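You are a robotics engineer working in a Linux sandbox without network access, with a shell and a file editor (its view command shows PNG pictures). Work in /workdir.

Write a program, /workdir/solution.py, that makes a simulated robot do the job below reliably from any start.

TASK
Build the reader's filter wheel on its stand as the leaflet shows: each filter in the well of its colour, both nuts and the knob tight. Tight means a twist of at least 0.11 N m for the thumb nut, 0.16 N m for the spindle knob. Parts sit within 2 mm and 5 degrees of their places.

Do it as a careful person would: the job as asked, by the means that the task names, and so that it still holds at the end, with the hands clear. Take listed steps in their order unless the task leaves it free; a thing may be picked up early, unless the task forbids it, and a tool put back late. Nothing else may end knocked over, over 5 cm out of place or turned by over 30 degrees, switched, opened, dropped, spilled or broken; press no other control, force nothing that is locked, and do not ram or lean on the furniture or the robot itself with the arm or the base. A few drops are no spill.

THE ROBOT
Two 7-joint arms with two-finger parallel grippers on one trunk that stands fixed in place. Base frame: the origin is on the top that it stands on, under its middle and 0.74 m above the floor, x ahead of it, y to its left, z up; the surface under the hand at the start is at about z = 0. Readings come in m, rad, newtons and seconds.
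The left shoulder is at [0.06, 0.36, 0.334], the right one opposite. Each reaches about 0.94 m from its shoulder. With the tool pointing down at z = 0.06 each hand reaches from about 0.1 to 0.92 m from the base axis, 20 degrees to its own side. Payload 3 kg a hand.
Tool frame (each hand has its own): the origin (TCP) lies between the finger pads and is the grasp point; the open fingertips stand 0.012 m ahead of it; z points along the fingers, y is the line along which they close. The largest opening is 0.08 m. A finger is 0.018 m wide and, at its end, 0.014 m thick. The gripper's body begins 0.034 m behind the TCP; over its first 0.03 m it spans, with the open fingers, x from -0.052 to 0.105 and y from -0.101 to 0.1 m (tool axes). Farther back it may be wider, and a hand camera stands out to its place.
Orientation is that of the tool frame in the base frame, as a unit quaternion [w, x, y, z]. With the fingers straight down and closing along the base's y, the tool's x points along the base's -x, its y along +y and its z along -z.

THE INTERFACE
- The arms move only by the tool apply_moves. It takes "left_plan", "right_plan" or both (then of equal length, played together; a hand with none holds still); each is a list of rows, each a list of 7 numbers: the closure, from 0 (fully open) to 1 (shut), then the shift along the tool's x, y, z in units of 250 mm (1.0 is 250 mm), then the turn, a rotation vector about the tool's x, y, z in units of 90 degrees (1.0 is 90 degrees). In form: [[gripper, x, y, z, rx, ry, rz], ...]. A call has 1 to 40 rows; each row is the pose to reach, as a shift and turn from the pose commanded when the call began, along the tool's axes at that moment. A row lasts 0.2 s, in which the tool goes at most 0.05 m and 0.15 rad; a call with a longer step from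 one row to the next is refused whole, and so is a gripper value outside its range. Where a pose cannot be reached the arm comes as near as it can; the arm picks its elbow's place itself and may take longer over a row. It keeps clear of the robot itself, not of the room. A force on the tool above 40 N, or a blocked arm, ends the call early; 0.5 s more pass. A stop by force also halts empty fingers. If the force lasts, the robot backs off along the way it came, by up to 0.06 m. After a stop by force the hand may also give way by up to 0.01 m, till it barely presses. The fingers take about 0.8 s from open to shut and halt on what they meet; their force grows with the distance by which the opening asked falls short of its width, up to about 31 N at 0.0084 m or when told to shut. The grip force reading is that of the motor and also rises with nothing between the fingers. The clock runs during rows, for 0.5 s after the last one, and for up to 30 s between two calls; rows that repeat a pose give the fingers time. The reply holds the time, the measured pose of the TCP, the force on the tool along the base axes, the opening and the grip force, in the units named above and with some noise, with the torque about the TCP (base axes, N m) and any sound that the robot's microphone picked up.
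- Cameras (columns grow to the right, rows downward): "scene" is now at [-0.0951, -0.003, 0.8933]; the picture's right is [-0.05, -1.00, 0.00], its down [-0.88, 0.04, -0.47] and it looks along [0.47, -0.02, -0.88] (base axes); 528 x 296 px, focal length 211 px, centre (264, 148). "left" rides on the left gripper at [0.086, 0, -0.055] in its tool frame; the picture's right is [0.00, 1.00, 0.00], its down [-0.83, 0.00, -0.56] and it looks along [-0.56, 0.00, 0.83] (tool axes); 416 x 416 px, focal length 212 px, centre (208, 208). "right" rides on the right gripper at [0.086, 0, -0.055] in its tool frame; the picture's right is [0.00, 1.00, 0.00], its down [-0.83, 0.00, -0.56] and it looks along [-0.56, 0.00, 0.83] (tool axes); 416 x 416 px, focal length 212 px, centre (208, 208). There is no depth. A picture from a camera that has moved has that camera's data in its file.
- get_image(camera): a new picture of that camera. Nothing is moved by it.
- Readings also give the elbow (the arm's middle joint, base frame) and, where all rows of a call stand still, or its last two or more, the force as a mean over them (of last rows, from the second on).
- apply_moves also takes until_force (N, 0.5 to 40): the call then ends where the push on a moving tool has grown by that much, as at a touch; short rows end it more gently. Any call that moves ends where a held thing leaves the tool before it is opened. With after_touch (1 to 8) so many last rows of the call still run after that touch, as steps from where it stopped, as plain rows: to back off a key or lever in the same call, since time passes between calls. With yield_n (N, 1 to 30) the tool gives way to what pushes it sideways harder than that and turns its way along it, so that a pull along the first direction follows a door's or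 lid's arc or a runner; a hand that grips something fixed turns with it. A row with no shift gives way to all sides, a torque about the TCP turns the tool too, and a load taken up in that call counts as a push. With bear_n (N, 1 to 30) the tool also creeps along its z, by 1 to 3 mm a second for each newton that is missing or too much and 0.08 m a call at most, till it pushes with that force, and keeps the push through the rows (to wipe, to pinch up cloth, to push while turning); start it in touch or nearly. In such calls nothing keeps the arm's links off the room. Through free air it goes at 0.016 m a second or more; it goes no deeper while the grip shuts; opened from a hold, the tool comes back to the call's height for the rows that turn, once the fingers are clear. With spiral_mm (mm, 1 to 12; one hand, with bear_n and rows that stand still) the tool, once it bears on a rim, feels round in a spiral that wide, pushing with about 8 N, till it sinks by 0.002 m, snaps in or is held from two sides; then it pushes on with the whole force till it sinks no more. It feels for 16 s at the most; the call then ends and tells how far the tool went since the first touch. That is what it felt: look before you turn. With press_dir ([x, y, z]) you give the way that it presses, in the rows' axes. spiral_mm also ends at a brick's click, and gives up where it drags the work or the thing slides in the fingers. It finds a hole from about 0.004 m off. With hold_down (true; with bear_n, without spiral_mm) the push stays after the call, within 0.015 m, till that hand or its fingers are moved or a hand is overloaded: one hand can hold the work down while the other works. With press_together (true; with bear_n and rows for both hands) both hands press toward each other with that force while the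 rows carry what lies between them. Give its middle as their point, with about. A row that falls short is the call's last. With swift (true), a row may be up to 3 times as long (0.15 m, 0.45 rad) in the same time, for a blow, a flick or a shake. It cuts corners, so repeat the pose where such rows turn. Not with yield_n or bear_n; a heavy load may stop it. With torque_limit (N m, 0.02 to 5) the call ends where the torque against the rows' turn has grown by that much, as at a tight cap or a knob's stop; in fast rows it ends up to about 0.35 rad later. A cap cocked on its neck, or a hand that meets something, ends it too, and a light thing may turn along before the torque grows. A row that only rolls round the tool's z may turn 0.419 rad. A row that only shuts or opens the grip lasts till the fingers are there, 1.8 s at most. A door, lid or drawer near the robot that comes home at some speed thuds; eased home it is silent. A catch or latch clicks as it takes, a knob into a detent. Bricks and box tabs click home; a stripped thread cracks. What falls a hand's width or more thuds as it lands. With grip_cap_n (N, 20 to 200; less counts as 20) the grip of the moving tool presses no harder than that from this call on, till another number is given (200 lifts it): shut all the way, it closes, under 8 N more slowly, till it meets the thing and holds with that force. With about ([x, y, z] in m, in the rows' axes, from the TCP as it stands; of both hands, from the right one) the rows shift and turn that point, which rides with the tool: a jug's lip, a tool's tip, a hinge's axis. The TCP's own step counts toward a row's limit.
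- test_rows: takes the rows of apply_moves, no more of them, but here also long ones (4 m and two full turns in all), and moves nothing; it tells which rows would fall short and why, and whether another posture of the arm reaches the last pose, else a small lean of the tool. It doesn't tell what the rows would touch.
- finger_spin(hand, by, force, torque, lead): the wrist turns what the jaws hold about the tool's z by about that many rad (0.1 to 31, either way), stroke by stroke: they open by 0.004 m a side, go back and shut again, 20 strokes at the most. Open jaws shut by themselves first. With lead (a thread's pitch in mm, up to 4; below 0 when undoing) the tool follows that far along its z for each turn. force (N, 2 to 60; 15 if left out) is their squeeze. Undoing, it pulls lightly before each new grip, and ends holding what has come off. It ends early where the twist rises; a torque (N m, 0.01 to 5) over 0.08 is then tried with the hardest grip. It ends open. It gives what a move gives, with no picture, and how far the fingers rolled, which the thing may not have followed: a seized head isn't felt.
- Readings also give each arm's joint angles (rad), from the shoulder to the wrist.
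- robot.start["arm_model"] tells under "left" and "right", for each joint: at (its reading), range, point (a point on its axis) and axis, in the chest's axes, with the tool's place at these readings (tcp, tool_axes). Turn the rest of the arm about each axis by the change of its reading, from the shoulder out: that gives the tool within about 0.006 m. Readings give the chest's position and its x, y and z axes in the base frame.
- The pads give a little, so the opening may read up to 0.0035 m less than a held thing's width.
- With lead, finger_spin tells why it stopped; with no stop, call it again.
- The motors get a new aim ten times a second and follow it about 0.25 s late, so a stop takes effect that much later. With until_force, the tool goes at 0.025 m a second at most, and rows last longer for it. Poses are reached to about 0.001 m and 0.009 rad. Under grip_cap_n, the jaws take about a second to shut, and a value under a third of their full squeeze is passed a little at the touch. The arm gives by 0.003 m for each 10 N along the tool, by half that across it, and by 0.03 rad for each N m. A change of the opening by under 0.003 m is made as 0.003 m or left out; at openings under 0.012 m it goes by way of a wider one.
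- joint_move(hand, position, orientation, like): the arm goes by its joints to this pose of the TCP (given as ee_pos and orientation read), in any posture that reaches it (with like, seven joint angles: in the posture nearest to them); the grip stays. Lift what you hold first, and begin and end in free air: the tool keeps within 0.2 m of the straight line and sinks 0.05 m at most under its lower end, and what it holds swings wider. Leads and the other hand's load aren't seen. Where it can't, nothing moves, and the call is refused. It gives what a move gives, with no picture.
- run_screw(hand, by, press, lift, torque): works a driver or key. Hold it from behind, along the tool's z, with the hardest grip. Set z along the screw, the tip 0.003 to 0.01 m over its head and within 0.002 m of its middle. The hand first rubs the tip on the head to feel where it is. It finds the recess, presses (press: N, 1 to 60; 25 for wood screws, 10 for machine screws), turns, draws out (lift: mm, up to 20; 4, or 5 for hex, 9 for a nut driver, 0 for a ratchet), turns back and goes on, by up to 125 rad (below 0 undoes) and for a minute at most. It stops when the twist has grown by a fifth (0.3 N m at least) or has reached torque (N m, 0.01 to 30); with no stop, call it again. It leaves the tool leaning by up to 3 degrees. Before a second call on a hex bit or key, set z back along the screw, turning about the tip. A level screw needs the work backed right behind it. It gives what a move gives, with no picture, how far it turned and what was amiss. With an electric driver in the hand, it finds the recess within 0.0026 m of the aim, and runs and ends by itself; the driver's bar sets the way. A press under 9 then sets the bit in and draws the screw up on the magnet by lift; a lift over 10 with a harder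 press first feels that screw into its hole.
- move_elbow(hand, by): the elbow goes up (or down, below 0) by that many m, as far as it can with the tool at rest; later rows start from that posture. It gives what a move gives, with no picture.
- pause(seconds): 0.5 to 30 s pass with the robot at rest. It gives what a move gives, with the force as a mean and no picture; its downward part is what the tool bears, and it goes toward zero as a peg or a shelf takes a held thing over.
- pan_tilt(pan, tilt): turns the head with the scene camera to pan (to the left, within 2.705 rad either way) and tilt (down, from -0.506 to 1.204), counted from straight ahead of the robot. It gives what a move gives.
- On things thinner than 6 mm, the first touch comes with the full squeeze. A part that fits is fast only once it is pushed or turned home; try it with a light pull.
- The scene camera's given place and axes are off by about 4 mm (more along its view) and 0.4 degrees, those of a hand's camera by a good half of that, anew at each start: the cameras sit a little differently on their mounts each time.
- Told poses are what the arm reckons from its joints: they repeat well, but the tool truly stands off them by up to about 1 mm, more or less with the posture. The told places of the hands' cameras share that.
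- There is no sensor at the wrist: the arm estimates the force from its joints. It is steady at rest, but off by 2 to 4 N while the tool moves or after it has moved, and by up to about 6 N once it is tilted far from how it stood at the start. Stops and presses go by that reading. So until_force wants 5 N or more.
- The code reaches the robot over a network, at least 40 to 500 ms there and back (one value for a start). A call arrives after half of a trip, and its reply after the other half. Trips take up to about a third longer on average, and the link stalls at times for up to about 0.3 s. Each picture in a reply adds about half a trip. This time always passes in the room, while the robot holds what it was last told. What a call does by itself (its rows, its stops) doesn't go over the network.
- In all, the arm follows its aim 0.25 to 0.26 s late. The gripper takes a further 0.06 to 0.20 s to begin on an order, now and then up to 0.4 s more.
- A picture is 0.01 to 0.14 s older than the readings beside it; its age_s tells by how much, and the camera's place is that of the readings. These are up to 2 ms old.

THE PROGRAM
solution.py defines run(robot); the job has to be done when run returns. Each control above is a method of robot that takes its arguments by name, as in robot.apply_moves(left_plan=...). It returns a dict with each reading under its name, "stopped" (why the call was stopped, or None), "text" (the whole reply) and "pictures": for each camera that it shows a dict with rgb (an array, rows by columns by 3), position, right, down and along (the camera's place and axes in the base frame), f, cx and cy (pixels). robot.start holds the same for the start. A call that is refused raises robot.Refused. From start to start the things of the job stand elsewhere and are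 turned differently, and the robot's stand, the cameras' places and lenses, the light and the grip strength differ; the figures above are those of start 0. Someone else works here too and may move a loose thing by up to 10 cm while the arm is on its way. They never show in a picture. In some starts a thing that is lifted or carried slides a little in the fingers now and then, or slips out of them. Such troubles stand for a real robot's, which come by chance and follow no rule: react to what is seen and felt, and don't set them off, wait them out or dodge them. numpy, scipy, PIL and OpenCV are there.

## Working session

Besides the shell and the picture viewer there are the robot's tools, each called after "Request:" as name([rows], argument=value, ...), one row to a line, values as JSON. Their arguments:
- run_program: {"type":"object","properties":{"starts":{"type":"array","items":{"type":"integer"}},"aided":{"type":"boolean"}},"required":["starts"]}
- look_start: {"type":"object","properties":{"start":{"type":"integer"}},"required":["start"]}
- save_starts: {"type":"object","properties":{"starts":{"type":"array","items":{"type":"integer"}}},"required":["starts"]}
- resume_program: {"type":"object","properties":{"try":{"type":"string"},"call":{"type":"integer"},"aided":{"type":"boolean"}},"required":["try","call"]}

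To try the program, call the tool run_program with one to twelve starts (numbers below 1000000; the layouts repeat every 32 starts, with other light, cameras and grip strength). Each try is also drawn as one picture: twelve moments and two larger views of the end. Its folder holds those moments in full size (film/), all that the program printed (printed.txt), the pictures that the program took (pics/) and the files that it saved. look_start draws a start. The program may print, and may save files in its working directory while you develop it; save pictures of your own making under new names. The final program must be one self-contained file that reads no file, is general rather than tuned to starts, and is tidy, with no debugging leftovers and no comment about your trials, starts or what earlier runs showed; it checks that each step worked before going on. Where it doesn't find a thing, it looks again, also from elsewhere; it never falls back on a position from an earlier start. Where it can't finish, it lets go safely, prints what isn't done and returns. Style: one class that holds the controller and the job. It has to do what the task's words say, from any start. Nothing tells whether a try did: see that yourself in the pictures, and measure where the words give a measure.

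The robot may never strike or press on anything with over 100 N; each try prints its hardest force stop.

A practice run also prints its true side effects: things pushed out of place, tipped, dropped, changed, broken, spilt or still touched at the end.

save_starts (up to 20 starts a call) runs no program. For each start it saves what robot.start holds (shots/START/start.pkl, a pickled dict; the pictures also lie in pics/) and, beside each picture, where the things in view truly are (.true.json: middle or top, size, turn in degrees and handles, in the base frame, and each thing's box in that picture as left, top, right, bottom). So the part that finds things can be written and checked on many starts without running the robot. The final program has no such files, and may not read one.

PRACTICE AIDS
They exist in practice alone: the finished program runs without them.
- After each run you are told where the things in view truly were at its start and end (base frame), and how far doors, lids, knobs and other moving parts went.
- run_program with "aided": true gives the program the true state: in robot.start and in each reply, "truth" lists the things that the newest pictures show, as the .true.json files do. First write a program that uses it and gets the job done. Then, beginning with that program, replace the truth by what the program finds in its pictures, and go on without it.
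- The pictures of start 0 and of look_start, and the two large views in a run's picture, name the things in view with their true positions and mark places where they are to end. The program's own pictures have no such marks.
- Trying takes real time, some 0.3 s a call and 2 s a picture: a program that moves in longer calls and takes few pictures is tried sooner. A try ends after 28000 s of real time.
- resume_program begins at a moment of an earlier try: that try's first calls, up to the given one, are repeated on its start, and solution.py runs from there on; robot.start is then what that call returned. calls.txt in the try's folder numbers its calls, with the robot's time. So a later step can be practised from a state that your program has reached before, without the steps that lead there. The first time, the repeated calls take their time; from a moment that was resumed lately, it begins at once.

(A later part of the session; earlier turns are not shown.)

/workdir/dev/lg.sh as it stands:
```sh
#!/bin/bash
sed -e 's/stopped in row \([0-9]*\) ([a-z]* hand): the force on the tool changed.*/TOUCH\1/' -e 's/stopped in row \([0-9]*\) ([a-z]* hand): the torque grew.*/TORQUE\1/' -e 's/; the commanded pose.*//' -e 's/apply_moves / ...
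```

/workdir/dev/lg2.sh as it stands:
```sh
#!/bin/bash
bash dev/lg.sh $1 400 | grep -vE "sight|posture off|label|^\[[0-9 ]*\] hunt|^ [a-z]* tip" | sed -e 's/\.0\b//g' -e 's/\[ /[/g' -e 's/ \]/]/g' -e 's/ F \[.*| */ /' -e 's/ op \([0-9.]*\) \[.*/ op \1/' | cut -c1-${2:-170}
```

```bash
cd /workdir; cat src/d_find.py
```

```text
    def colours_at(self, view, points):
        """The colours of those points that the picture shows."""
        pixels = self.project(view, points)[None]
        return self.sample(view.rgb, pixels)[self.sample(view.free, pixels) > 0.99] + 6

    def tint(self, view, points):
        """The hue and saturation at some points, as the angle and size of a complex number."""
        colours = self.colours_at(view, points)
        if len(colours) < len(points) / 3:
            return 0j
        colour = np.median(colours, 0) * self.balance[view.camera]
        return colour @ np.exp(2j * np.pi * np.arange(3) / 3) / colour.sum()

    def circles(self, view, radii, z, small):
        """The places where the picture shows a level circle with one of these radii at this height."""
        eye, step = self.camera(view)[:3, 3], 1.25 if small else 3
        steps = np.arange(-1, 1, step / (1.6 * eye[2])) * 1.6 * eye[2]
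        ground = np.stack(np.meshgrid(eye[0] + steps, eye[1] + steps, z, indexing="ij"), -1)[:, :, 0]
        pixels = self.project(view, ground)
        free = (self.sample(view.free, pixels) > 0.99).astype(np.float32)
        field = self.edge_field(self.sample(view.tone, pixels) * free[..., None]) * cv2.erode(free, None)[..., None]
        best = 0
        for r in radii:
            size = int(r / step) + 3
            v, u = np.mgrid[-size:size + 1, -size:size + 1]
            ring = np.exp(-(np.hypot(u, v) - r / step) ** 2)
            ring = ring / ring.sum() * np.exp(2j * np.arctan2(v, u))
            score = cv2.filter2D(field[..., 0], -1, ring.real) + cv2.filter2D(field[..., 1], -1, ring.imag)
            best = np.maximum(best, score)
        peaks = best == cv2.dilate(best, np.ones((int(2 * min(radii) / step) | 1,) * 2))
        return ground[peaks & (best > 0.22)][:, :2]

    # ---------------------------------------------------------------- finding things

    def key_marks(self, view, kind, pose):
        """How well a disc's turn agrees with the colours of the wells, or with the holes for the studs."""
        if kind == "plate":
            return self.match(view, STUD_HOLES, pose)[0]
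        return sum((self.tint(view, carry(pose @ WELLS[colour], circle(14.7, 8, 16)))
                    * np.exp(-1j * np.radians(hue))).real for colour, hue in HUES.items())

    def wall(self, view, pose, heights):
        """Rows of points on the side of a small part's wall that faces the camera, for a radius of 1."""
        eye = carry(inv(pose), self.camera(view)[:3, 3])
        x, y = polar(1, np.arctan2(eye[1], eye[0]) + np.radians(np.arange(-60, 61, 2)))
        return np.stack(np.broadcast_arrays(x, y, np.array(heights)[:, None]), -1)

    def body_tint(self, view, kind, pose):
        """The colour of a small part's wall or of its rim, whichever is stronger."""
        r, top = PARTS[kind].radius, PARTS[kind].top
        bands = self.wall(view, pose, [0.6 * top])[0] * (r, r, 1), circle(r - 1.5, top, 32)
        return max((self.tint(view, carry(pose, band)) for band in bands), key=abs)

    def label_side(self, view, pose):
        """Above 0 where the print on a filter's wall shows in the upper half, as it does on an upright one."""
        rows = self.wall(view, pose, [4, 5, 6, 8, 9, 10]) * (12.5, 12.5, 1)
        halves = self.sample(view.tone, self.project(view, carry(pose, rows))).reshape(2, 3, -1, 3).mean((1, 3))
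        strokes = gaussian_filter1d(halves, 0.5) - gaussian_filter1d(halves, 3)
        return np.diff(strokes[:, 3:-3].var(1))[0]

    def sight(self, views, forms, guess, reach=6, turn_known=False):
        """The part in one of these forms (kind, tip) that best fits some pictures near a pose."""
        def refined(shape, pose, turns):
            pose = self.fit(views, shape, pose, (3, 3, 3 * (len(views) > 1), 0, 0, 0.1 * turns), reach=2.0)
            return np.mean([self.match(view, shape, pose)[0] for view in views]), pose

        found = []
        for kind, tip in forms:
            shape, turns = shape_of(kind, tip), kind in DISCS or tip == SIDEWAYS
            grid = (2, YAWS if tip else np.radians(np.arange(-21, 22, 3)), 1.0) if turns else (1,)
            found.append((*refined(shape, self.search(views, shape, guess, reach, *grid)[0], turns), kind, tip, shape))
        score, pose, kind, tip, shape = max(found, key=lambda item: item[0])
        tint = 0j
        if kind in SMALL:
            tint = max((self.body_tint(view, kind, pose @ shape.lie) for view in views), key=abs)
        elif not turn_known:
            turned = (pose @ frame(yaw=yaw) for yaw in YAWS[::3])
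            score, pose = refined(shape, max(turned, key=lambda p: self.key_marks(views[0], kind, p)), True)
        distance = norm(pose[:3, 3] - self.camera(views[0])[:3, 3])
        return SimpleNamespace(kind=kind, tip=tip, pose=pose, tint=tint, score=score, trust=score - distance / 1000)

    def sight_askew(self, views, kind, guess):
        """The best fit near a pose for a part that may be propped up at a slant."""
        part, small = PARTS[kind], kind in SMALL
        shape = shape_of(kind, SIDEWAYS) if small else Shape(SHAPES[kind].solids[:2])
        shape = shape._replace(lie=frame(z=-part.top / 2))
        tilts = YAWS[1:12 if part.pitch else 7] if small else np.arange(0.05, 1, 0.15)
        poses = [frame(*carry(guess, (0, 0, part.top / 2)), axes=turn(2, yaw) @ turn(1, tilt))
                 for tilt in tilts for yaw in YAWS[::2]]
        grid = np.mgrid[-7:8, -7:8, :8].reshape(3, -1).T
        shifts = 3 * grid if small else grid * (6, 6, 9) - (0, 0, 27)
        scores = np.array([sum(self.match(view, shape, pose, shifts, 2.0) for view in views) for pose in poses])
        things = []
        for k in scores.max(1).argsort()[-5:]:
            pose = self.fit(views, shape, frame(*shifts[scores[k].argmax()]) @ poses[k], (5, 5, 5, 0.15, 0.15, 0), 5)
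            tilt = np.arccos(np.clip(pose[2, 2], -1, 1))
            tip = round(tilt / (np.pi / 2)) if small else UPRIGHT
            slant = tilt - tip * np.pi / 2
            slant *= abs(slant) > (0.12 if small else 0.025)
            middle = frame(*pose[:3, 3], axes=turn(2, np.arctan2(pose[1, 2], pose[0, 2])) @ turn(1, slant))
            place = middle @ frame(z=-(part.radius if tip == SIDEWAYS else part.top / 2))
            things.append(self.sight(views, [(kind, tip)], place, 2))
        return max(things, key=lambda thing: thing.score)

    def rivals(self, thing):
        """What the map has in a thing's place."""
        return [t for t in self.loose if gap(t.pose, thing.pose) < PARTS[thing.kind].radius + PARTS[t.kind].radius - 3]

    def forget(self, thing):
        """Take all that lies in a thing's place off the map, and return it."""
        there = self.rivals(thing)
        self.loose = [t for t in self.loose if not any(t is rival for rival in there)]
        return there

    def note(self, thing):
        """Put a sighting on the map, unless a better one lies in its place."""
        rivals = self.forget(thing) + [thing]
        best = max(rivals, key=lambda t: t.trust + 0.4 * (t.kind in DISCS))
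        best.tint = max((t.tint for t in rivals if t.kind == best.kind), key=abs)
        self.loose.append(best)

    def floor_at(self, x, y):
        """The height of what a part would lie on."""
        for recess in self.recesses:
            if norm(recess[:2] - (x, y)) < 9:
                return recess[2]
        probe = np.array([(x, y, 3, 0)])
        return max([0] + [2 * floor[1][2] for floor in self.floors if clearance(probe, [floor]) == 0])

    def is_hidden(self, view, pose, screens):
        """Whether one of some obstacles stands between the camera and a part."""
        sight_line = np.linspace(pose[:3, 3] + (0, 0, 9), self.camera(view)[:3, 3], 40)
        return clearance(np.c_[sight_line, np.full(40, 4)], screens) <= 0

    def spots(self, view, radii, z, small):
        """The places where a picture shows something round that may be a loose part."""
        eye, other = self.camera(view)[:3, 3], OTHER[view.camera]
        screens = self.fixtures() + self.arm_blocks(other, view.joints[other])
        screens += [post for t in self.loose if small and t.kind in DISCS for post in bulk(t)]
        places = []
        for x, y in self.circles(view, radii, z, small):
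            floor = self.floor_at(x, y)
            places.append(frame(*(x, y) + (eye[:2] - (x, y)) * floor / (eye[2] - z), floor))
        return [place for place in places if place[0, 3] > -40 and not self.is_hidden(view, place, screens)]

    def scan(self, view):
        """Put all the upright parts that a picture shows on the map."""
        for kinds, z in ((DISCS, 4), (SMALL, 14)):
            for place in self.spots(view, [PARTS[kind].radius for kind in kinds], z, kinds == SMALL):
                thing = self.sight([view], [(kind, UPRIGHT) for kind in kinds], place)
                if thing.score > 0.58:
                    self.note(thing)

    def hunt(self, view, step):
        """What in a picture may be a step's part after a fall, on the bench or on the assembly."""
        r, small, deck = PARTS[step.kind].radius, step.kind in SMALL, 36 if step.kind == "filter" else 48
        radii, middle = ((0.6 * r, 0.8 * r, r), r) if small else ((r,), 8)
        seats = [self.assembly() @ done.seat for done in self.done if done.kind == step.kind]
        on_deck = [frame(x, y, deck) for x, y in self.circles(view, radii, deck + middle, small)]
        places = [p for p in on_deck if gap(p, self.assembly()) < 72 and all(gap(p, seat) > r for seat in seats)]
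        places += self.spots(view, radii, middle, small)
        if not small:
            return [thing for thing in (self.sight_askew([view], step.kind, p) for p in places) if thing.score > 0.4]
        colours = ("orange", "yellow") if step.kind == "nut" else (step.colour or "white",)
        things = [self.sight([view], fallen_forms(step.kind), place, 10) for place in places]
        return [thing for thing in things
                if colour_of(thing.tint) in colours and thing.score > 0.38
                and ("white" not in colours or self.weakest_side(view, thing) > 0.25)
                and clearance(np.array([(*thing.pose[:2, 3], 9, 7)]), TRUNK) > 0
                and all(rival.trust < thing.trust for rival in self.rivals(thing))]

    def look_round(self, kind, pose):
        """Pictures of a part from up to four sides, from as low down as the hands get."""
        views, low = [], 2 * PARTS[kind].radius + 16
        for yaw in YAWS[::6]:
            for z, leans in ((low, (-0.3, 0)), (70, (-0.3, 0, 0.5)), (110, (-0.5, 0, 0.5, 0.9))):
                tools = [frame(*pose[:3, 3]) @ pointing_down(0, 0, max(z, low), yaw + swing, lean)
                         for swing in (-0.5, 0, 0.5) for lean in leans]
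                tool = self.go_over(dict.fromkeys(SIDES, tools), 60, max(TRAVEL_HEIGHT, tools[0][2, 3]))
                if tool is not None:
                    self.opening[self.hand] = 60
                    self.move(tool)
                    views.append(self.look(self.hand))
                    self.rise()
                    break
        return [view for view in views if not self.is_hidden(view, pose, TRUNK)]

    def is_empty_well(self, views, pose):
        """Whether a pose lies on a well of which the pictures show the floor."""
        wells = [self.assembly() @ step.seat for step in STEPS if step.kind == "filter"]
        return any(np.mean([self.match(view, WELL_FLOOR, well) for view in views]) > 0.38
                   for well in wells if gap(pose, well) < 8)

    def inspect(self, step, thing):
        """Look closely at what may be a fallen part. Returns how that lies, or None if it isn't there."""
        views = self.look_round(step.kind, thing.pose)
        if not views:
            return thing
        seen = self.sight_askew(views, step.kind, thing.pose)
        if step.kind in SMALL:
            forms = fallen_forms(step.kind) + [(kind, UPRIGHT) for kind in SMALL if kind != step.kind]
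            guess = frame(*thing.pose[:3, 3], yaw_of(thing.pose))
            level = max((self.sight(views, forms, frame(z=z) @ guess, 14) for z in (0, -4, 4)), key=lambda t: t.score)
            bar = max(level.score + 0.1, 0.45) if level.pose[2, 3] < 20 else level.score
            seen = seen if seen.score > bar else level
        if step.kind == "filter" and self.is_empty_well(views, seen.pose):
            return None
        if not may_be(step, seen) or seen.score < (0.4 if colour_of(seen.tint) == "white" else 0.25):
            if seen.score > 0.58:
                self.note(seen)
            return None
        if step.kind in SMALL and not is_level(seen.pose):
            half = PARTS[step.kind].top / 2
            middle = seen.pose @ shape_of(step.kind, seen.tip).lie @ frame(z=half)
            seen.tip, seen.pose = ASKEW, frame(*middle[:3, 3] - (0, 0, half), np.arctan2(middle[1, 2], middle[0, 2]))
        floor = self.floor_at(*seen.pose[:2, 3])
        if is_level(seen.pose) and seen.pose[2, 3] < floor + 4:
            seen.pose[2, 3] = floor
        if step.kind == "filter" and seen.tip == UPRIGHT:
            seen.tip = INVERTED if sum(self.label_side(view, seen.pose) for view in views) < 0 else UPRIGHT
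        # Where both ends look alike, the top is taken to be where it was thought to be.
        if seen.tip == SIDEWAYS and not PARTS[step.kind].pitch and seen.pose[:2, 0] @ thing.pose[:2, 0] < 0:
            seen.pose = seen.pose @ frame(yaw=np.pi)
        return seen

    def look_from(self, hands, x, y, z, yaw):
        """A picture from a pose of either of the hands, or None if it can't be reached."""
        if self.go_over({hand: [pointing_down(x, y, z, yaw)] for hand in hands}, 80, z) is not None:
            return self.look(self.hand)
        return None

    def calibrate(self, hand, guess):
        """Look at the stand from all sides: that tells its place, and how the hand's camera is mounted."""
        views = []
        for x, y, z, yaw in STAND_VIEWS:
            yaw *= -SIDES[hand]
            views.append(self.look_from([hand], *guess[:3, 3] + turn(2, yaw) @ (x, y, z), yaw))
        views, shape = [view for view in views if view], SHAPES["stand"]
        if len(views) < 3:
            raise Setback(f"the {hand} hand does not get over the stand")
        each = [self.fit([view], shape, self.search([view], shape, guess, 24, 2, (-0.03, 0, 0.03), 1.5)[0],
                         (5, 5, 5, 0, 0, 0.05), reach=5) for view in views]
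        rows = np.vstack([np.c_[-self.camera(view)[:3, :3], np.eye(3)[:, :2]] for view in views])
        answer = np.linalg.lstsq(rows, np.concatenate([pose[:3, 3] for pose in each]), rcond=None)[0]
        self.mounts[hand] @= frame(*answer[:3])
        yaw = np.median([difference(guess, pose)[5] for pose in each]) + yaw_of(guess)
        stand = self.fit(views, shape, frame(*answer[3:], 0, yaw), (5, 5, 0.3, 0, 0, 0.05), calibrate=True)
        if np.mean([self.match(view, shape, stand) for view in views]) < 0.45:
            self.mounts[hand] = np.eye(4)
            raise Setback("the stand is not where it seemed to be")
        bench = np.vstack([self.colours_at(view, carry(stand, circle(135, 0, 100))) for view in views])
        self.balance[hand] = (0.85, 1, 1.12) / np.median(bench / bench.mean(1, keepdims=True), 0)
        self.stands[hand] = stand
        return views

    def furnish(self, stand, leaflet, tray, doubt):
        """Set up the obstacles: the leaflet's slope, the walls and the next bench, the stand's base and the tray."""
        slope = leaflet @ frame(axes=turn(1, np.arctan2(88, 178))) @ frame(85)
        self.room = [block(slope, 85, 210, -100, 297 + doubt, doubt),
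                     block(stand @ frame(-900), 500, 2000, 0, 2000, 10),
                     block(stand @ frame(0, -1100), 2000, 500, 0, 2000, 10),
                     block(stand @ frame(0, 1120), 2000, 500, 0, 180)]
        self.floors = [block(stand, 85, 85, 0, 8), block(tray, 50, 95, 0, 7)]
        self.recesses = carry(tray, TRAY_RECESSES)

    def survey(self, pan):
        """Find the stand and its surroundings with the head's camera, then look at the bench with each hand."""
        self.call("pan_tilt", pan=pan, tilt=1.12)
        scene = [self.look("scene")]
        stand, score = self.search(scene, SHAPES["stand"], frame(300, 0, 0, np.pi), 200, 5, blur=0.5)
        if score < 0.25:
            raise Setback("the stand is not in sight")
        x, y = stand[:2, 3]
        leaflet = self.search(scene, SHAPES["leaflet"], frame(x + 190, y), 130, 5, np.arange(-10, 11) * 0.03, 0.5)[0]
        tray = self.search(scene, SHAPES["tray"], frame(x, y - 200), 150, 5, (-0.1, 0, 0.1), 0.5)[0]
        self.furnish(stand, leaflet, tray, 20)
        views = []
        for hand, places in FIRST_VIEWS.items():
            views += self.calibrate(hand, stand)
            views += filter(None, [self.look_from([hand], x, y, 220, yaw) for x, y, yaw in places])
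        leaflet = self.search(views, SHAPES["leaflet"], leaflet, 16, 2, np.arange(-2, 3) * 0.01, 1.5)[0]
        tray = self.search(views, SHAPES["tray"], tray, 16, 2, (-0.03, 0, 0.03), 1)[0]
        self.furnish(self.stands["right"], leaflet, tray, 5)
        for view in views:
            self.scan(view)

    def find(self, step):
        """Take the likeliest part for a step off the map. Where there is none, look round, nearby at first."""
        tool, key = self.pose(self.hand), (step.kind, step.colour)
        places = [(*tool[:2, 3], yaw_of(tool) + swing) for swing in (0, np.pi)]
        places += sorted(sum(FIRST_VIEWS.values(), MORE_VIEWS), key=lambda place: norm(place[:2] - tool[:2, 3]))
        fallen, suspects = key in self.fallen, []
        while True:
            likely = [t for t in self.loose + suspects
                      if may_be(step, t) and sum(doubt for pose, doubt in self.doubts if gap(t.pose, pose) < 10) < 1]
            if likely:
                thing = max(likely, key=lambda t: t.trust)
                self.forget(thing)
                if not fallen:
                    return thing
                seen = self.inspect(step, thing)
                self.doubts.append((thing.pose, 0.34 if seen else 1))
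                if seen:
                    return seen
            elif places:
                x, y, yaw = places.pop(0)
                view = self.look_from(SIDES, x, y, 220, yaw)
                if view:
                    self.scan(view)
                    suspects += self.hunt(view, step) if fallen else []
            else:
                # The part may be on the map as something else: let the next sightings overrule all that is there.
                for thing in self.loose:
                    thing.trust, thing.tint = -1, 0j
                self.doubts = []
                self.fallen.add(key)
                self.searches[key] += 1
                raise (Setback if self.searches[key] < 3 else Failure)(f"the {step.name} is nowhere to be seen")
```

```bash
cd /workdir; bash dev/lg2.sh 038_start20 200 | tail -90
```

```text
[539 799] inspect filter tip0 green [449.9 390.2 0.] yaw 60 slant 0 score 9.00 TRUE [('filter', [450, 388, 7], 158, 0)]
[560 830] -> filter tip0 green [450. 387.3 0.] yaw 60 slant 0 score 0.78 TRUE [('filter', [450, 388, 7], 158, 0)]
[562 835] reach left [449.96 387.28 19.5] yaw -2.10 lean -0.00 tip 0 True w 25 op 39
[566 840] {uf} [449.3 387. 19.8] 
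[573 847] grasp [0.19 0. 19.8] w 23.8 moved [-0.23 0.24 -0.27]
[573 847] assembly [0.21 -0.23 1.37]
[574 848] insert [378.41 -24.67 50.52] now [-0.49 -0.22 -12.38 -7.37 -1.44 -2.41]
[575 850] {uf} [378.5 -24.2 50.6] 
[578 852] assembly [0.37 -0.07 1.29]
[578 852] assembly [0.37 -0.07 1.29]
[578 852] seat [0. 0. 0.] 0.7
[578 852] == retaining plate
[580 857] reach left [242.59 397.63 18.5] yaw -0.12 lean 0.80 tip 0 False w 48 op 62
[584 862] {uf} [243.8 394.7 18.1] 
retaining plate: it has to be taken again with an upright hand; trying again.
[591 874] {uf} [393.2 419.5 18.1] 
[593 877] == retaining plate
[595 880] reach left [390.4 420.26 17.5] yaw 0.00 lean -0.00 tip 0 True w 48 op 62
[599 886] {uf} [389.3 419.6 17.6] 
[606 895] grasp [-0.63 0. 17.6] w 47.7 moved [1.31 0.14 0.36]
[606 895] assembly [0.16 -0.29 1.27]
[607 897] insert [329.92 -5.27 62.95] now [0.53 -0.13 -21.05 -4.26 -3.52 -2.37]
[608 899] {uf} [329.9 -5.3 62.7] 
[611 902] assembly [0.07 -0.07 1.19]
[611 902] assembly [0.07 -0.07 1.19]
[611 902] seat [0. 0. 0.5] 0.66
[611 902] == thumb nut 1
[613 905] reach left [403.68 -158.78 16.5] yaw 2.62 lean -0.00 tip 0 True w 20 op 34
[617 910] {uf} [403.5 -158.8 16.2] 
[626 918] DROPPED thumb nut 1 [-0.7 -3.1] [('nut', [322, -115, 10], 90)]
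thumb nut 1: dropped on purpose; trying again.
[626 918] == thumb nut 1
[626 918] inspect nut tip0 yellow [398. -253.6 -0.] yaw 0 slant 0 score 0.92 TRUE []
[647 952] -> nut tip0 yellow [397.7 -252.3 0.] yaw -0 slant 0 score 0.79 TRUE [('nut', [398, -252, 7], -102, 0)]
[649 963] reach right [397.7 -252.32 16.5] yaw -0.52 lean 0.00 tip 0 True w 20 op 34
[653 968] {uf} [397.9 -252.2 16.9] 
[660 974] grasp [0.05 0. 16.9] w 18.9 moved [0.06 -0.07 -0.46]
[660 974] assembly [-0. -0.18 1.3]
[661 975] insert [331.28 -67.61 69.23] now [-0.62 -0.58 -11.47 0.04 -0.01 -3.66]
[662 976] {uf} [331.2 -67.3 69.8] 
[663 977] {'torque_limit': 0.4} [331.2 -67.3 69.7] 
[665 985] {'torque_limit': 0.4} [331.1 -67.1 67.4] 
[667 993] {'torque_limit': 0.4} [330.9 -67.5 67.7] 
[669 1000] {'torque_limit': 0.4} [330.8 -67.4 67.] 
[671 1008] {'torque_limit': 0.4} [330.9 -67.3 66.] 
[673 1016] {'torque_limit': 0.4} [330.7 -67.5 65.6] 
[675 1024] {'torque_limit': 0.4} [330.8 -67.4 65.2] 
[677 1032] {'torque_limit': 0.4} [330.8 -67.6 64.4] 
[679 1040] {'torque_limit': 0.4} [330.6 -67.6 64.4] 
[680 1063] finger_spin {'hand': 'right', 'by': 8, 'force': 30, 'lead': 0.01, 'torque': 0.143} [329.5 -67.4 63.9] the twist at the wrist rose to the torque asked for 
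[681 1074] finger_spin {'hand': 'right', 'by': 8, 'force': 30, 'lead': 0.01, 'torque': 0.143} [329.7 -67.6 63.8] the twist at the wrist rose to the torque asked for 
[684 1077] assembly [0.32 -0.46 0.25]
[684 1077] assembly [0.32 -0.46 0.25]
[684 1077] seat [-0. -0. -0.5] 0.75
[684 1077] == drive pulley
[686 1079] reach right [479.9 -169.35 14.5] yaw 0.26 lean -0.00 tip 0 True w 43 op 57
[690 1084] {uf} [479.3 -168.1 14.6] 
[699 1093] DROPPED drive pulley [-2.5 4.4] [('pulley', [327, -2, 87], 53)]
drive pulley: dropped on purpose; trying again.
[699 1093] == drive pulley
[701 1095] inspect pulley tip0 white [284.2 6.2 48.] yaw -0 slant 0 score 0.40 TRUE []
[722 1120] -> None
[728 1144] inspect pulley tip1 white [332. -66.5 48.] yaw -91 slant 0 score 0.39 TRUE [('nut', [330, -68, 55], -100, 0)]
[750 1173] -> None
[752 1180] inspect pulley tip1 white [423. 25.1 8.] yaw -178 slant 0 score 0.44 TRUE []
[772 1210] -> None
[785 1255] inspect pulley tip1 white [382.8 -38.8 48.] yaw -87 slant 0 score 0.43 TRUE [('filter', [377, -25, 38], -165, 0)]
[805 1281] -> None
[808 1295] inspect pulley tip0 white [327. -4.5 48.] yaw 0 slant 0 score 0.56 TRUE [('wheel', [330, -5, 45], -90, 0), ('plate', [330, -5, 53], 90, 0), ('pulley', [327, -2, 87], 155, 52)]
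[830 1325] -> None
[830 1325] inspect pulley tip1 white [424.5 286.8 0.] yaw -180 slant 0 score 0.39 TRUE []
[850 1354] -> None
[859 1383] inspect pulley tip1 white [281.6 -9.9 48.] yaw -106 slant 0 score 0.40 TRUE [('filter', [281, -25, 38], 63, 0)]
[880 1413] -> None
drive pulley: the drive pulley is nowhere to be seen; trying again.
[904 1498] == drive pulley
[918 1541] inspect pulley tip1 white [409.6 66.6 8.] yaw -180 slant 0 score 0.71 TRUE []
[938 1570] -> None
[940 1582] inspect pulley tip1 white [422.8 176.1 -0.] yaw 11 slant 0 score 0.50 TRUE []
[962 1613] -> None
[962 1613] inspect pulley tip1 white [425.3 145.4 -0.] yaw 2 slant 0 score 0.40 TRUE []
[984 1648] -> None
[996 1685] inspect pulley tip1 white [421.8 -25.3 8.] yaw 179 slant 0 score 0.41 TRUE []
[1016 1715] -> None
[1024 1743] inspect pulley tip0 white [323.4 -6.7 48.] yaw -0 slant 0 score 0.41 TRUE [('wheel', [330, -5, 45], -90, 0), ('plate', [330, -5, 53], 90, 0), ('pulley', [327, -2, 86], 159, 51)]
[1045 1772] -> None
[1058 1817] inspect pulley tip1 white [281.8 -9.2 48.] yaw -107 slant 0 score 0.40 TRUE [('filter', [281, -25, 38], 63, 0)]
[1079 1849] -> None
drive pulley: the drive pulley is nowhere to be seen; trying again.
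Stopped: too long. Not done: drive pulley, spindle knob.
```

```bash
cd /workdir; for s in 12 13 19; do echo "=== $s"; bash dev/lg2.sh 038_start$s 170 | grep -E "DROPPED|trying again|tip3|tip 3|Stopped|built" | grep -v "dropped on purpose"; done; echo == 20;  bash dev/lg2.sh 038_start20 170 | grep -E "DROPPED|trying again|tip3|tip 3|Stopped|built" | grep -v "dropped on purpose"
```

```text
=== 12
[96 143] DROPPED blue filter [-3.7 -4.8] []
[152 214] DROPPED violet filter [7.1 1.1] [('filter', [310, 93, 40], 71)]
violet filter: it lay askew and has to be laid flat first; trying again.
violet filter: it has to be taken again with an upright hand; trying again.
violet filter: it has to be taken again with an upright hand; trying again.
violet filter: it has to be taken again with an upright hand; trying again.
orange filter: it has to be taken again with an upright hand; trying again.
[403 575] DROPPED orange filter [2.4 -0.8] [('filter', [266, -18, 15], 180)]
orange filter: the fingers did not get it; trying again.
orange filter: the fingers did not get it; trying again.
orange filter: it has to be taken again with an upright hand; trying again.
orange filter: it has to be taken again with an upright hand; trying again.
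[592 875] DROPPED green filter [-8.1 12.] [('filter', [370, 35, 43], 0)]
green filter: from nearby it is another part; trying again.
green filter: it has to be taken again with an upright hand; trying again.
green filter: from nearby it is another part; trying again.
[763 1118] DROPPED thumb nut 1 [2.6 2.1] [('nut', [495, -3, 7], 0), ('nut', [360, 7, 55], 180)]
[835 1279] DROPPED drive pulley [-4.2 4.6] [('pulley', [302, 97, 55], 180)]
[891 1342] DROPPED spindle knob [-2.4 -0.9] [('knob', [292, 22, 58], 180)]
spindle knob: no hand gets at it; trying again.
spindle knob: no hand gets at it; trying again.
=== 13
[91 171] DROPPED blue filter [6.1 0.9] [('filter', [332, -12, 43], 180)]
blue filter: it has to be taken again with an upright hand; trying again.
blue filter: it has to be taken again with an upright hand; trying again.
[210 391] DROPPED violet filter [2.2 8.6] [('filter', [311, 1, 43], 0)]
[284 504] DROPPED orange filter [-0.7 -2.1] [('filter', [311, -103, 40], 11)]
orange filter: it lay askew and has to be laid flat first; trying again.
[375 656] DROPPED green filter [8.6 -3.5] [('filter', [378, -73, 40], 36)]
green filter: it lay askew and has to be laid flat first; trying again.
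[508 899] DROPPED thumb nut 1 [2.3 -0.2] [('nut', [385, -210, 7], 0), ('nut', [348, -154, 10], 90)]
thumb nut 1: it slipped out of the fingers; trying again.
thumb nut 1: it has to be taken again with an upright hand; trying again.
thumb nut 1: it has to be taken again with an upright hand; trying again.
drive pulley: it has to be taken again with an upright hand; trying again.
[698 1323] DROPPED drive pulley [0.9 7.4] [('pulley', [341, -3, 62], 156)]
drive pulley: it lay askew and has to be laid flat first; trying again.
drive pulley: it slipped out of the fingers; trying again.
[826 1562] DROPPED spindle knob [1.6 1.4] [('knob', [383, -39, 58], 180)]
=== 19
teal filter: it is not where it was; trying again.
[98 158] DROPPED blue filter [2.8 -3.] [('filter', [363, 87, 43], 180)]
blue filter: it has to be taken again with an upright hand; trying again.
blue filter: it has to be taken again with an upright hand; trying again.
blue filter: it slipped out of the fingers; trying again.
blue filter: it has to be taken again with an upright hand; trying again.
blue filter: it has to be taken again with an upright hand; trying again.
violet filter: it has to be taken again with an upright hand; trying again.
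[315 518] DROPPED violet filter [6.2 -0.2] [('filter', [188, 130, 7], 180)]
violet filter: it has to be taken again with an upright hand; trying again.
violet filter: it has to be taken again with an upright hand; trying again.
[456 750] DROPPED orange filter [-2.5 2.1] [('filter', [217, -62, 7], 180)]
orange filter: it has to be taken again with an upright hand; trying again.
orange filter: it has to be taken again with an upright hand; trying again.
[579 961] DROPPED green filter [9.8 -9.8] [('filter', [388, 15, 43], 0)]
[665 1075] DROPPED thumb nut 1 [-1.2 3.3] [('nut', [455, 71, 7], 0), ('nut', [308, 12, 55], 180)]
[736 1238] DROPPED drive pulley [-5.1 2.1] [('pulley', [272, 55, 55], 180)]
[792 1311] DROPPED spindle knob [-2.3 2.5] [('knob', [302, 78, 58], 180)]
spindle knob: it lay askew and has to be laid flat first; trying again.
== 20
[94 141] DROPPED blue filter [3.6 0.2] [('filter', [362, 42, 43], 0)]
violet filter: it has to be taken again with an upright hand; trying again.
[165 229] DROPPED violet filter [-7.8 -1.2] [('filter', [309, 43, 40], 46)]
violet filter: the fingers met something; trying again.
violet filter: it lay askew and has to be laid flat first; trying again.
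[305 416] DROPPED orange filter [-1.6 -2.9] [('filter', [311, -53, 40], 48)]
orange filter: it lay askew and has to be laid flat first; trying again.
[398 547] DROPPED green filter [-13.3 -7.1] [('filter', [357, -24, 43], 0)]
green filter: it has to be taken again with an upright hand; trying again.
green filter: it has to be taken again with an upright hand; trying again.
green filter: it has to be taken again with an upright hand; trying again.
green filter: it has to be taken again with an upright hand; trying again.
retaining plate: it has to be taken again with an upright hand; trying again.
[626 918] DROPPED thumb nut 1 [-0.7 -3.1] [('nut', [322, -115, 10], 90)]
[699 1093] DROPPED drive pulley [-2.5 4.4] [('pulley', [327, -2, 87], 53)]
drive pulley: the drive pulley is nowhere to be seen; trying again.
drive pulley: the drive pulley is nowhere to be seen; trying again.
Stopped: too long. Not done: drive pulley, spindle knob.
```

```bash
cd /workdir; cat src/a_head.py
```

```text
"""Build the plate reader's filter wheel on its stand, in the order of the leaflet.

Lengths are in mm and angles in rad; poses are 4 x 4 matrices in the base frame.
Things are found by matching the edges of their known shapes in the pictures.
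"""
from collections import Counter, namedtuple
from types import SimpleNamespace

import cv2
import numpy as np
from scipy.ndimage import gaussian_filter1d
from scipy.sparse.csgraph import dijkstra
from scipy.spatial.transform import Rotation

inv, norm = np.linalg.inv, np.linalg.norm


class Setback(Exception):
    """The step at hand has to be begun again."""


class Failure(Exception):
    """The job cannot go on."""


# -------------------------------------------------------------------- geometry

def turn(axis, angle):
    """Rotation matrices about the x (0), y (1) or z (2) axis."""
    angle = np.asarray(angle, float)
    i, j = (axis + 1) % 3, (axis + 2) % 3
    out = np.zeros(angle.shape + (3, 3))
    out[..., axis, axis] = 1
    out[..., i, i] = out[..., j, j] = np.cos(angle)
    out[..., j, i], out[..., i, j] = np.sin(angle), -np.sin(angle)
    return out


def frame(x=0.0, y=0.0, z=0.0, yaw=0.0, axes=None):
    pose = np.eye(4)
    pose[:3, :3] = turn(2, yaw) if axes is None else axes
    pose[:3, 3] = x, y, z
    return pose


def pointing_down(x, y, z, yaw=0.0, lean=0.0):
    """A tool pose with the fingers down, leaning about the line along which they close."""
    return frame(x, y, z, axes=turn(2, yaw) @ turn(1, np.pi + lean))


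def slanting(side, offset, z, lean):
    """A leaning tool pose that comes from a side (an angle), and stands off the origin to that side."""
    return pointing_down(*polar(offset, side), z, side + np.pi * (lean < 0), lean)


def drawn_back(tool, height):
    """The tool's pose after it has gone back along its fingers to this height."""
    return tool @ frame(z=(height - tool[2, 3]) / tool[2, 2])


def carry(pose, points):
    return np.asarray(points) @ pose[:3, :3].T + pose[:3, 3]


def yaw_of(pose):
    return np.arctan2(-pose[0, 1], pose[1, 1])


def is_level(pose):
    return pose[2, 2] > 0.9999


def wrap(angle, period=2 * np.pi):
    return (angle + period / 2) % period - period / 2


def polar(radius, angle):
    return radius * np.cos(angle), radius * np.sin(angle)


def circle(radius, z, count):
    return np.stack([*polar(radius, np.arange(count) * 2 * np.pi / count), np.full(count, z)], 1)


def doubled(directions):
    """Unit vectors with their angles doubled, so that opposite ones become the same."""
    u, v = directions.T
    return np.stack([u * u - v * v, 2 * u * v], 1)


def gap(a, b):
    """Distance between two poses as seen from above."""
    return norm(a[:2, 3] - b[:2, 3])


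def difference(a, b):
    """The shift and the rotation vector that lead from pose a to pose b, in a's axes."""
    change = inv(a) @ b
    return np.r_[change[:3, 3], Rotation.from_matrix(change[:3, :3]).as_rotvec()]


def square(half_x, half_y, z):
    corners = [(half_x, half_y, z), (-half_x, half_y, z), (-half_x, -half_y, z), (half_x, -half_y, z)]
    return [(*corners[k - 1], *corners[k]) for k in range(4)]


def block(pose, half_x, half_y, bottom, top, r=0):
    """An obstacle: a box in the pose's axes, grown sideways by r."""
    return inv(pose @ frame(z=(bottom + top) / 2)), np.array([half_x, half_y, (top - bottom) / 2]), r


def posts(solids):
    return [block(frame(x, y), 0, 0, bottom, top, r) for x, y, r, bottom, top in solids]


def clearance(balls, blocks):
    """The least distance from the blocks for each set of balls (x, y, z, r)."""
    least = np.full(balls.shape[:-2], np.inf)
    for inverse, half, r in blocks:
        out = np.maximum(abs(carry(inverse, balls[..., :3])) - half, 0)
        side = np.maximum(np.hypot(out[..., 0], out[..., 1]) - r, 0)
        least = np.minimum(least, (np.hypot(side, out[..., 2]) - balls[..., 3]).min(-1))
    return least


def placed_balls(poses, balls):
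    centres = balls[:, :3] @ poses[:, :3, :3].transpose(0, 2, 1) + poses[:, None, :3, 3]
    return np.dstack([centres, np.tile(balls[:, 3], (len(poses), 1))])


# -------------------------------------------------------------------- the robot

SIDES = {"left": 1, "right": -1}
OTHER = {"left": "right", "right": "left"}
SHOULDERS = {hand: np.array([60, 360 * side, 334.2]) for hand, side in SIDES.items()}
SIGNS = {"left": np.array([-1, 1, -1, 1, -1, 1, -1]), "right": np.ones(7)}
# The ranges of the joints; the forearm is kept from turning over.
LOWEST = np.array([-2.862, -1.728, -2.862, 0.105, -1.9, -0.576, -3.648])
HIGHEST = np.array([2.862, 1.728, 2.862, 3.037, 1.9, 3.124, 2.077])
UPPER_ARM, FOREARM, WRIST = np.array([(82.5, 0, 316), (-82.5, 0, 384), (-88, 0, 207)])
PARKED = {hand: pointing_down(440, 370 * side, 370) for hand, side in SIDES.items()}
# The foot, bracket and pole of the head's mast, and the bases of the arms.
TRUNK = [block(frame(-5), 0, 0, 0, 62, 51), block(frame(-15), 82, 25, 83, 107, 3),
         block(frame(-50), 40, 0, 0, 1000, 22)]
for side in SIDES.values():
    TRUNK += posts([(60, 360 * side, r, 0, top) for r, top in ((73, 40), (65, 90), (59, 400))])
    TRUNK += [block(frame(-15, 360 * side), 70, y, 0, top, 8) for y, top in ((89, 15), (69, 90), (45, 140))]
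# The robot keeps these balls (x, y, z, r in the tool's frame) out of these posts round the bases of its arms.
GUARD_BALLS = np.array([(0, -81, -51, 31), (0, 81, -51, 31), (91, 0, -72, 27), (-13, 0, -57, 50), (0, 0, -17, 39)])
GUARDS = posts([(60, 360 * side, r, 0, top) for side in SIDES.values() for r, top in ((97, 143), (70, 400))])

# What the hand's camera sees of each finger: outlines of (distance outward from the pad, z).
FINGER_SEEN = (((-1, 13), (15, 13), (-1, -9), (17, -9)), ((3, -8), (17, -4), (17, -30), (40, -30)))
MOUNT_LEEWAY = (2.5, 2.5, 3.5, 0.005, 0.005, 0.005)

# A way to reach a tool pose. Its cost grows as the arm gets twisted and comes near to its limits or to things.
Way = namedtuple("Way", "cost hand tool joints")
EASY, AWKWARD = 4, 7
YAWS = np.arange(24) * np.pi / 12
# The hand's leans over the bench; from the first to the last it turns by nearly a right angle.
LEANS = (-0.55, -0.4, -0.2, 0.2, 0.35, 0.5, 0.65, 0.8, 0.95)


def hand_balls(opening):
    """Balls (x, y, z, r) in the tool's frame that cover the fingers, the palm, the camera and the flange."""
    fingers = [(x, side * (opening / 2 + y), z, 4) for x in (-5, 5) for side in (1, -1)
               for y, z in ((4, 8), (10, 8), (10, -4), (16, -13), (22, -22), (22, -31))]
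    palm = [(x, y, -40, 6) for x in (-15, 15) for y in np.linspace(-97, 97, 23)]
    palm += [(0, y, z, r) for y in np.linspace(-80, 80, 9) for z, r in ((-55, 21), (-85, 27))]
    camera = [(x, side * 7, z, r) for side in (1, -1)
              for x, z, r in ((90, -66, 16), (55, -82, 6), (-40, -56, 13), (-40, -72, 13))]
    flange = [(0, 0, -140, 47), (0, 0, -200, 50), (20, -72, -132, 26), (-20, -72, -132, 26)]
    return np.array(fingers + palm + camera + flange)


def forward(hand, joints):
    """For each row of joint angles the tool's pose, and balls that cover the arm's links (the shoulder's two first)."""
    q = (np.atleast_2d(joints) * SIGNS[hand]).T
    upper = turn(2, q[0]) @ turn(1, q[1]) @ turn(2, q[2])
    fore = upper @ turn(1, q[3])
    twisted = fore @ turn(2, q[4])
    last = twisted @ turn(1, q[5])
    elbow = SHOULDERS[hand] + upper @ UPPER_ARM
    wrist = elbow + fore @ FOREARM
    tools = np.tile(np.eye(4), (q.shape[1], 1, 1))
    tools[:, :3, :3], tools[:, :3, 3] = last @ turn(2, q[6]), wrist + last @ WRIST
    balls = [(SHOULDERS[hand] + turn(2, q[0]) @ (0, y, 0), 62) for y in (70, -70)]
    balls += [(elbow + upper @ (-82.5, 0, -80), 60), (wrist, 55)]
    balls += [(elbow + upper @ (0, y, 0), 60) for y in (50, -50)]
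    balls += [(wrist - fore @ (0, 0, z), 58) for z in (110, 200, 290)]
    balls += [(wrist + twisted @ (0, y, z), 48) for y in (72, -72) for z in (0, -80)]
    return tools, np.stack([np.c_[centre, np.full(len(centre), r)] for centre, r in balls], 1)


def inverse(hand, tool):
    """Joint angles for the tool's pose, a row for each way that the wrist may stand; NaN where there are none."""
    swings, branches = np.tile(np.arange(-31, 32) * 0.1, 2), np.repeat([1, -1], 63)
    outward = tool[:3, 3] - SHOULDERS[hand]
    q7 = np.arctan2(outward[1], outward[0]) - yaw_of(tool) + swings
    last = tool[:3, :3] @ turn(2, -q7)
    reach = np.einsum("nji,nj->ni", last, outward - last @ WRIST)
    a, b = norm(UPPER_ARM), norm(FOREARM)
    with np.errstate(invalid="ignore"):
        q4 = (np.arccos(((reach ** 2).sum(1) - a * a - b * b) / (2 * a * b))
              + np.arcsin(UPPER_ARM[0] / a) - np.arcsin(FOREARM[0] / b))
        span = turn(1, -q4) @ UPPER_ARM + FOREARM
        q6 = np.arctan2(-reach[:, 0], reach[:, 2]) + branches * np.arccos(span[:, 2] / norm(reach[:, ::2], axis=1))
        bent = np.einsum("nij,nj->ni", turn(1, q6), reach)
        q5 = np.arctan2(0, span[:, 0]) - np.arctan2(bent[:, 1], bent[:, 0])
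        upper = last @ turn(1, -q6) @ turn(2, -q5) @ turn(1, -q4)
        sign = np.where(upper[:, 2, 0] < 0, 1, -1)
        joints = np.stack([np.arctan2(sign * upper[:, 1, 2], sign * upper[:, 0, 2]), sign * np.arccos(upper[:, 2, 2]),
                           np.arctan2(sign * upper[:, 2, 1], -sign * upper[:, 2, 0]), q4, q5, q6, q7], 1)
        middle = (LOWEST + HIGHEST) / 2
        return middle + wrap(joints * SIGNS[hand] - middle)


def twist(joints):
    """How far a posture is from the plain one, with the elbow up and the whole arm in one plane."""
    q2, q3, q5 = joints[..., 1], joints[..., 2], joints[..., 4]
    return 3 * abs(np.sin(q2) * np.sin(q3)) + 0.3 * abs(q3) + abs(q5)


def slack(joints):
    """How far the nearest joint is from the end of its range."""
    return np.nan_to_num(np.minimum(joints - LOWEST, HIGHEST - joints).min(-1))


# -------------------------------------------------------------------- the work

# A shape has upright cylinders (x, y, r, bottom, top), level circles (x, y, r, z) and lines (from, to).
# Screens are cylinders that only hide it. Its lie is its pose in the level frame of its place.
Shape = namedtuple("Shape", "solids rings lines screens lie", defaults=([], [], [], [], np.eye(4)))

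# The wheel's x axis runs through its index hole, and the stand's through its red pin.
HUES = {"red": 1, "orange": 22, "yellow": 53, "green": 131, "teal": 182, "blue": 225, "violet": 263}
WELLS = {colour: frame(yaw=np.radians(22.5 + 45 * k)) @ frame(52) for k, colour in enumerate([*HUES, "white"])}
STUDS = ((0, 63), (0, -63))
SPINDLE = [(0, 0, 5, 28, 74.5), (0, 0, 3, 74.5, 87)]
STUD_HOLES = Shape(rings=[(*at, 2.9, 2) for at in STUDS])
WELL_FLOOR = Shape(rings=[(0, 0, 10, -0.7)])
TRAY_RECESSES = [(x, y, 4) for x in (-24, 24) for y in (-67.5, -22.5, 22.5, 67.5)]
SHAPES = {
    "stand": Shape([(0, 0, 38, 8, 28), (31, 0, 2.4, 28, 39.5)] + SPINDLE,
                   [(x, y, 4, 9.5) for x in (-76, 76) for y in (-76, 76)], square(85, 85, 7.5)),
    "tray": Shape(lines=square(50, 95, 6)),
    "leaflet": Shape(lines=[(0, -210, 2, 0, 210, 2), (0, -210, 2, 88, -210, 178), (0, 210, 2, 88, 210, 178)]),
    "wheel": Shape([(0, 0, 72, 0, 8), (0, 0, 18, 8, 33)] + [(*at, 2.5, 8, 31) for at in STUDS],
                   [(*at[:2, 3], 16.7, 8) for at in WELLS.values()] + [(0, 0, 5.15, 34), (31, 0, 2.85, 8)]),
    "plate": Shape([(0, 0, 72, 0, 3), (0, 0, 23.7, 3, 15.2)],
                   [(*at[:2, 3], 9.2, 2) for at in WELLS.values()] + STUD_HOLES.rings + [(0, 0, 18.6, 15.2)]),
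    "filter": Shape([(0, 0, 12.4, 1, 14)], [(0, 0, 9.6, 14.2)]),
    "nut": Shape([(0, 0, 9.6, 3.8, 14.3)], [(0, 0, 2.9, 14.3)]),
    "pulley": Shape([(0, 0, 21.1, 0, 14)], [(0, 0, 5.6, 14)]),
    "knob": Shape([(0, 0, 15.6, 5.2, 16.5)], [(0, 0, 13, 19)]),
}
# What shows besides once a small part has fallen over.
UNDERSIDES = {
    "filter": Shape(rings=[(0, 0, 9.6, 0.8)]),
    "nut": Shape([(0, 0, 6.6, 0, 3.8)], [(0, 0, 3.4, 0)]),
    "pulley": Shape(rings=[(0, 0, 5.6, 0)]),
    "knob": Shape([(0, 0, 9, 0, 5.2)], [(0, 0, 3.3, 0)]),
}
# How a part may lie, in quarter turns from upright. On its side, its top points along x.
UPRIGHT, SIDEWAYS, INVERTED = 0, 1, 2
# A small part that is propped up leans toward x. Its pose is that of an upright one with the same middle.
ASKEW = -1

# radius and top: its size. grip and width: the TCP's height over its underside, and its width there.
# entry: the height of its underside where it first meets the assembly. ways: in how many turns it fits.
# pitch and torque: its thread, and the least twist (N m) at which it counts as tight.
Part = namedtuple("Part", "radius top grip width entry ways pitch torque", defaults=(24, 0, 0))
PARTS = {
    "wheel": Part(72, 34, 30, 36, 88, 1),
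    "plate": Part(72, 15, 17.5, 48, 63, 2),
    "filter": Part(12.5, 14, 19.5, 25, 40),
    "nut": Part(10, 14, 16.5, 20, 61, pitch=0.8, torque=0.11),
    "pulley": Part(21.3, 14, 14.5, 43, 88),
    "knob": Part(16, 19, 17, 32, 88, pitch=1.0, torque=0.16),
}
DISCS, SMALL = ("wheel", "plate"), ("filter", "nut", "pulley", "knob")
THREAD_TURNS = 6

# The steps of the leaflet; a seat is the part's pose in the frame of the stand.
Step = namedtuple("Step", "name kind seat colour", defaults=(None,))
STEPS = [
    Step("wheel", "wheel", frame(z=28)),
    *[Step(f"{colour} filter", "filter", frame(z=31) @ WELLS[colour], colour)
      for colour in ("teal", "blue", "violet", "white", "red", "orange", "yellow", "green")],
    Step("retaining plate", "plate", frame(z=45)),
    *[Step(f"thumb nut {k + 1}", "nut", frame(*at, 48)) for k, at in enumerate(STUDS)],
    Step("drive pulley", "pulley", frame(z=62)),
    Step("spindle knob", "knob", frame(z=76.5)),
]

TRAVEL_HEIGHT = 130
ATTEMPTS = 24
# Tool poses (x, y, z, yaw) from which a hand's camera sees the stand, relative to it.
STAND_VIEWS = ((0, 0, 160, -0.8), (40, -50, 140, 0.2), (-30, 0, 200, 1.2), (40, 50, 140, 2.4), (0, 0, 160, 3.6))
# Tool poses (x, y, yaw) from which the bench is seen at first, and those used where a part is missing.
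FIRST_VIEWS = {"right": [(260, -30, np.pi), (420, -400, np.pi), (400, -380, 0), (380, -20, 0)],
               "left": [(420, 360, -np.pi), (420, 360, 0)]}
MORE_VIEWS = [(x, y, yaw) for x in (220, 420) for y in (-450, -200, 0, 200, 450) for yaw in (-1.6, 1.6)]


def moved(items, pose):
    """Cylinders or circles, set down at a level pose."""
    return [(*carry(pose, (x, y, 0))[:2], r, *np.add(heights, pose[2, 3])) for x, y, r, *heights in items]


def shape_of(kind, tip):
    """A part's shape as it lies."""
    shape, part = SHAPES[kind], PARTS[kind]
    if tip == UPRIGHT:
        return shape
    middle = frame(z=part.radius if tip == SIDEWAYS else part.top / 2, axes=turn(1, tip * np.pi / 2))
    return Shape(shape.solids + UNDERSIDES[kind].solids, shape.rings + UNDERSIDES[kind].rings,
                 lie=middle @ frame(z=-part.top / 2))


def bulk(thing):
    """The obstacles that stand for a loose part."""
    if thing.tip == SIDEWAYS:
        r = PARTS[thing.kind].radius
        return [block(thing.pose, PARTS[thing.kind].top / 2, r, 0, 2 * r)]
    return posts(moved(SHAPES[thing.kind].solids, thing.pose))


def fallen_forms(kind):
    """The ways for a part to lie that its edges tell apart."""
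    return [(kind, tip) for tip in (UPRIGHT, SIDEWAYS, INVERTED) if tip != INVERTED or PARTS[kind].pitch]


def opening_at(place, width):
    """How wide the jaws open round a part: on the assembly there is little room."""
    return width + (14 if place[2, 3] < 20 else 4.5)


def tipping_grip(part, tip, side, lean):
    """A slanting grip whose fingertips keep off both the part's lowest face and the one ahead of them."""
    if tip == SIDEWAYS:
        return slanting(side, 15 - part.top / 2, max(part.radius, 16.5), lean)
    return slanting(side, max(15 - part.radius, 0), 16.5, lean)


def colour_of(tint):
    if abs(tint) < 0.11:
        return "white"
    return min(HUES, key=lambda name: abs(wrap(np.angle(tint) - np.radians(HUES[name]))))


def may_be(step, thing):
    """Whether a sighting has the kind and the colour of a step's part."""
    return thing.kind == step.kind and step.colour in (None, colour_of(thing.tint))
```

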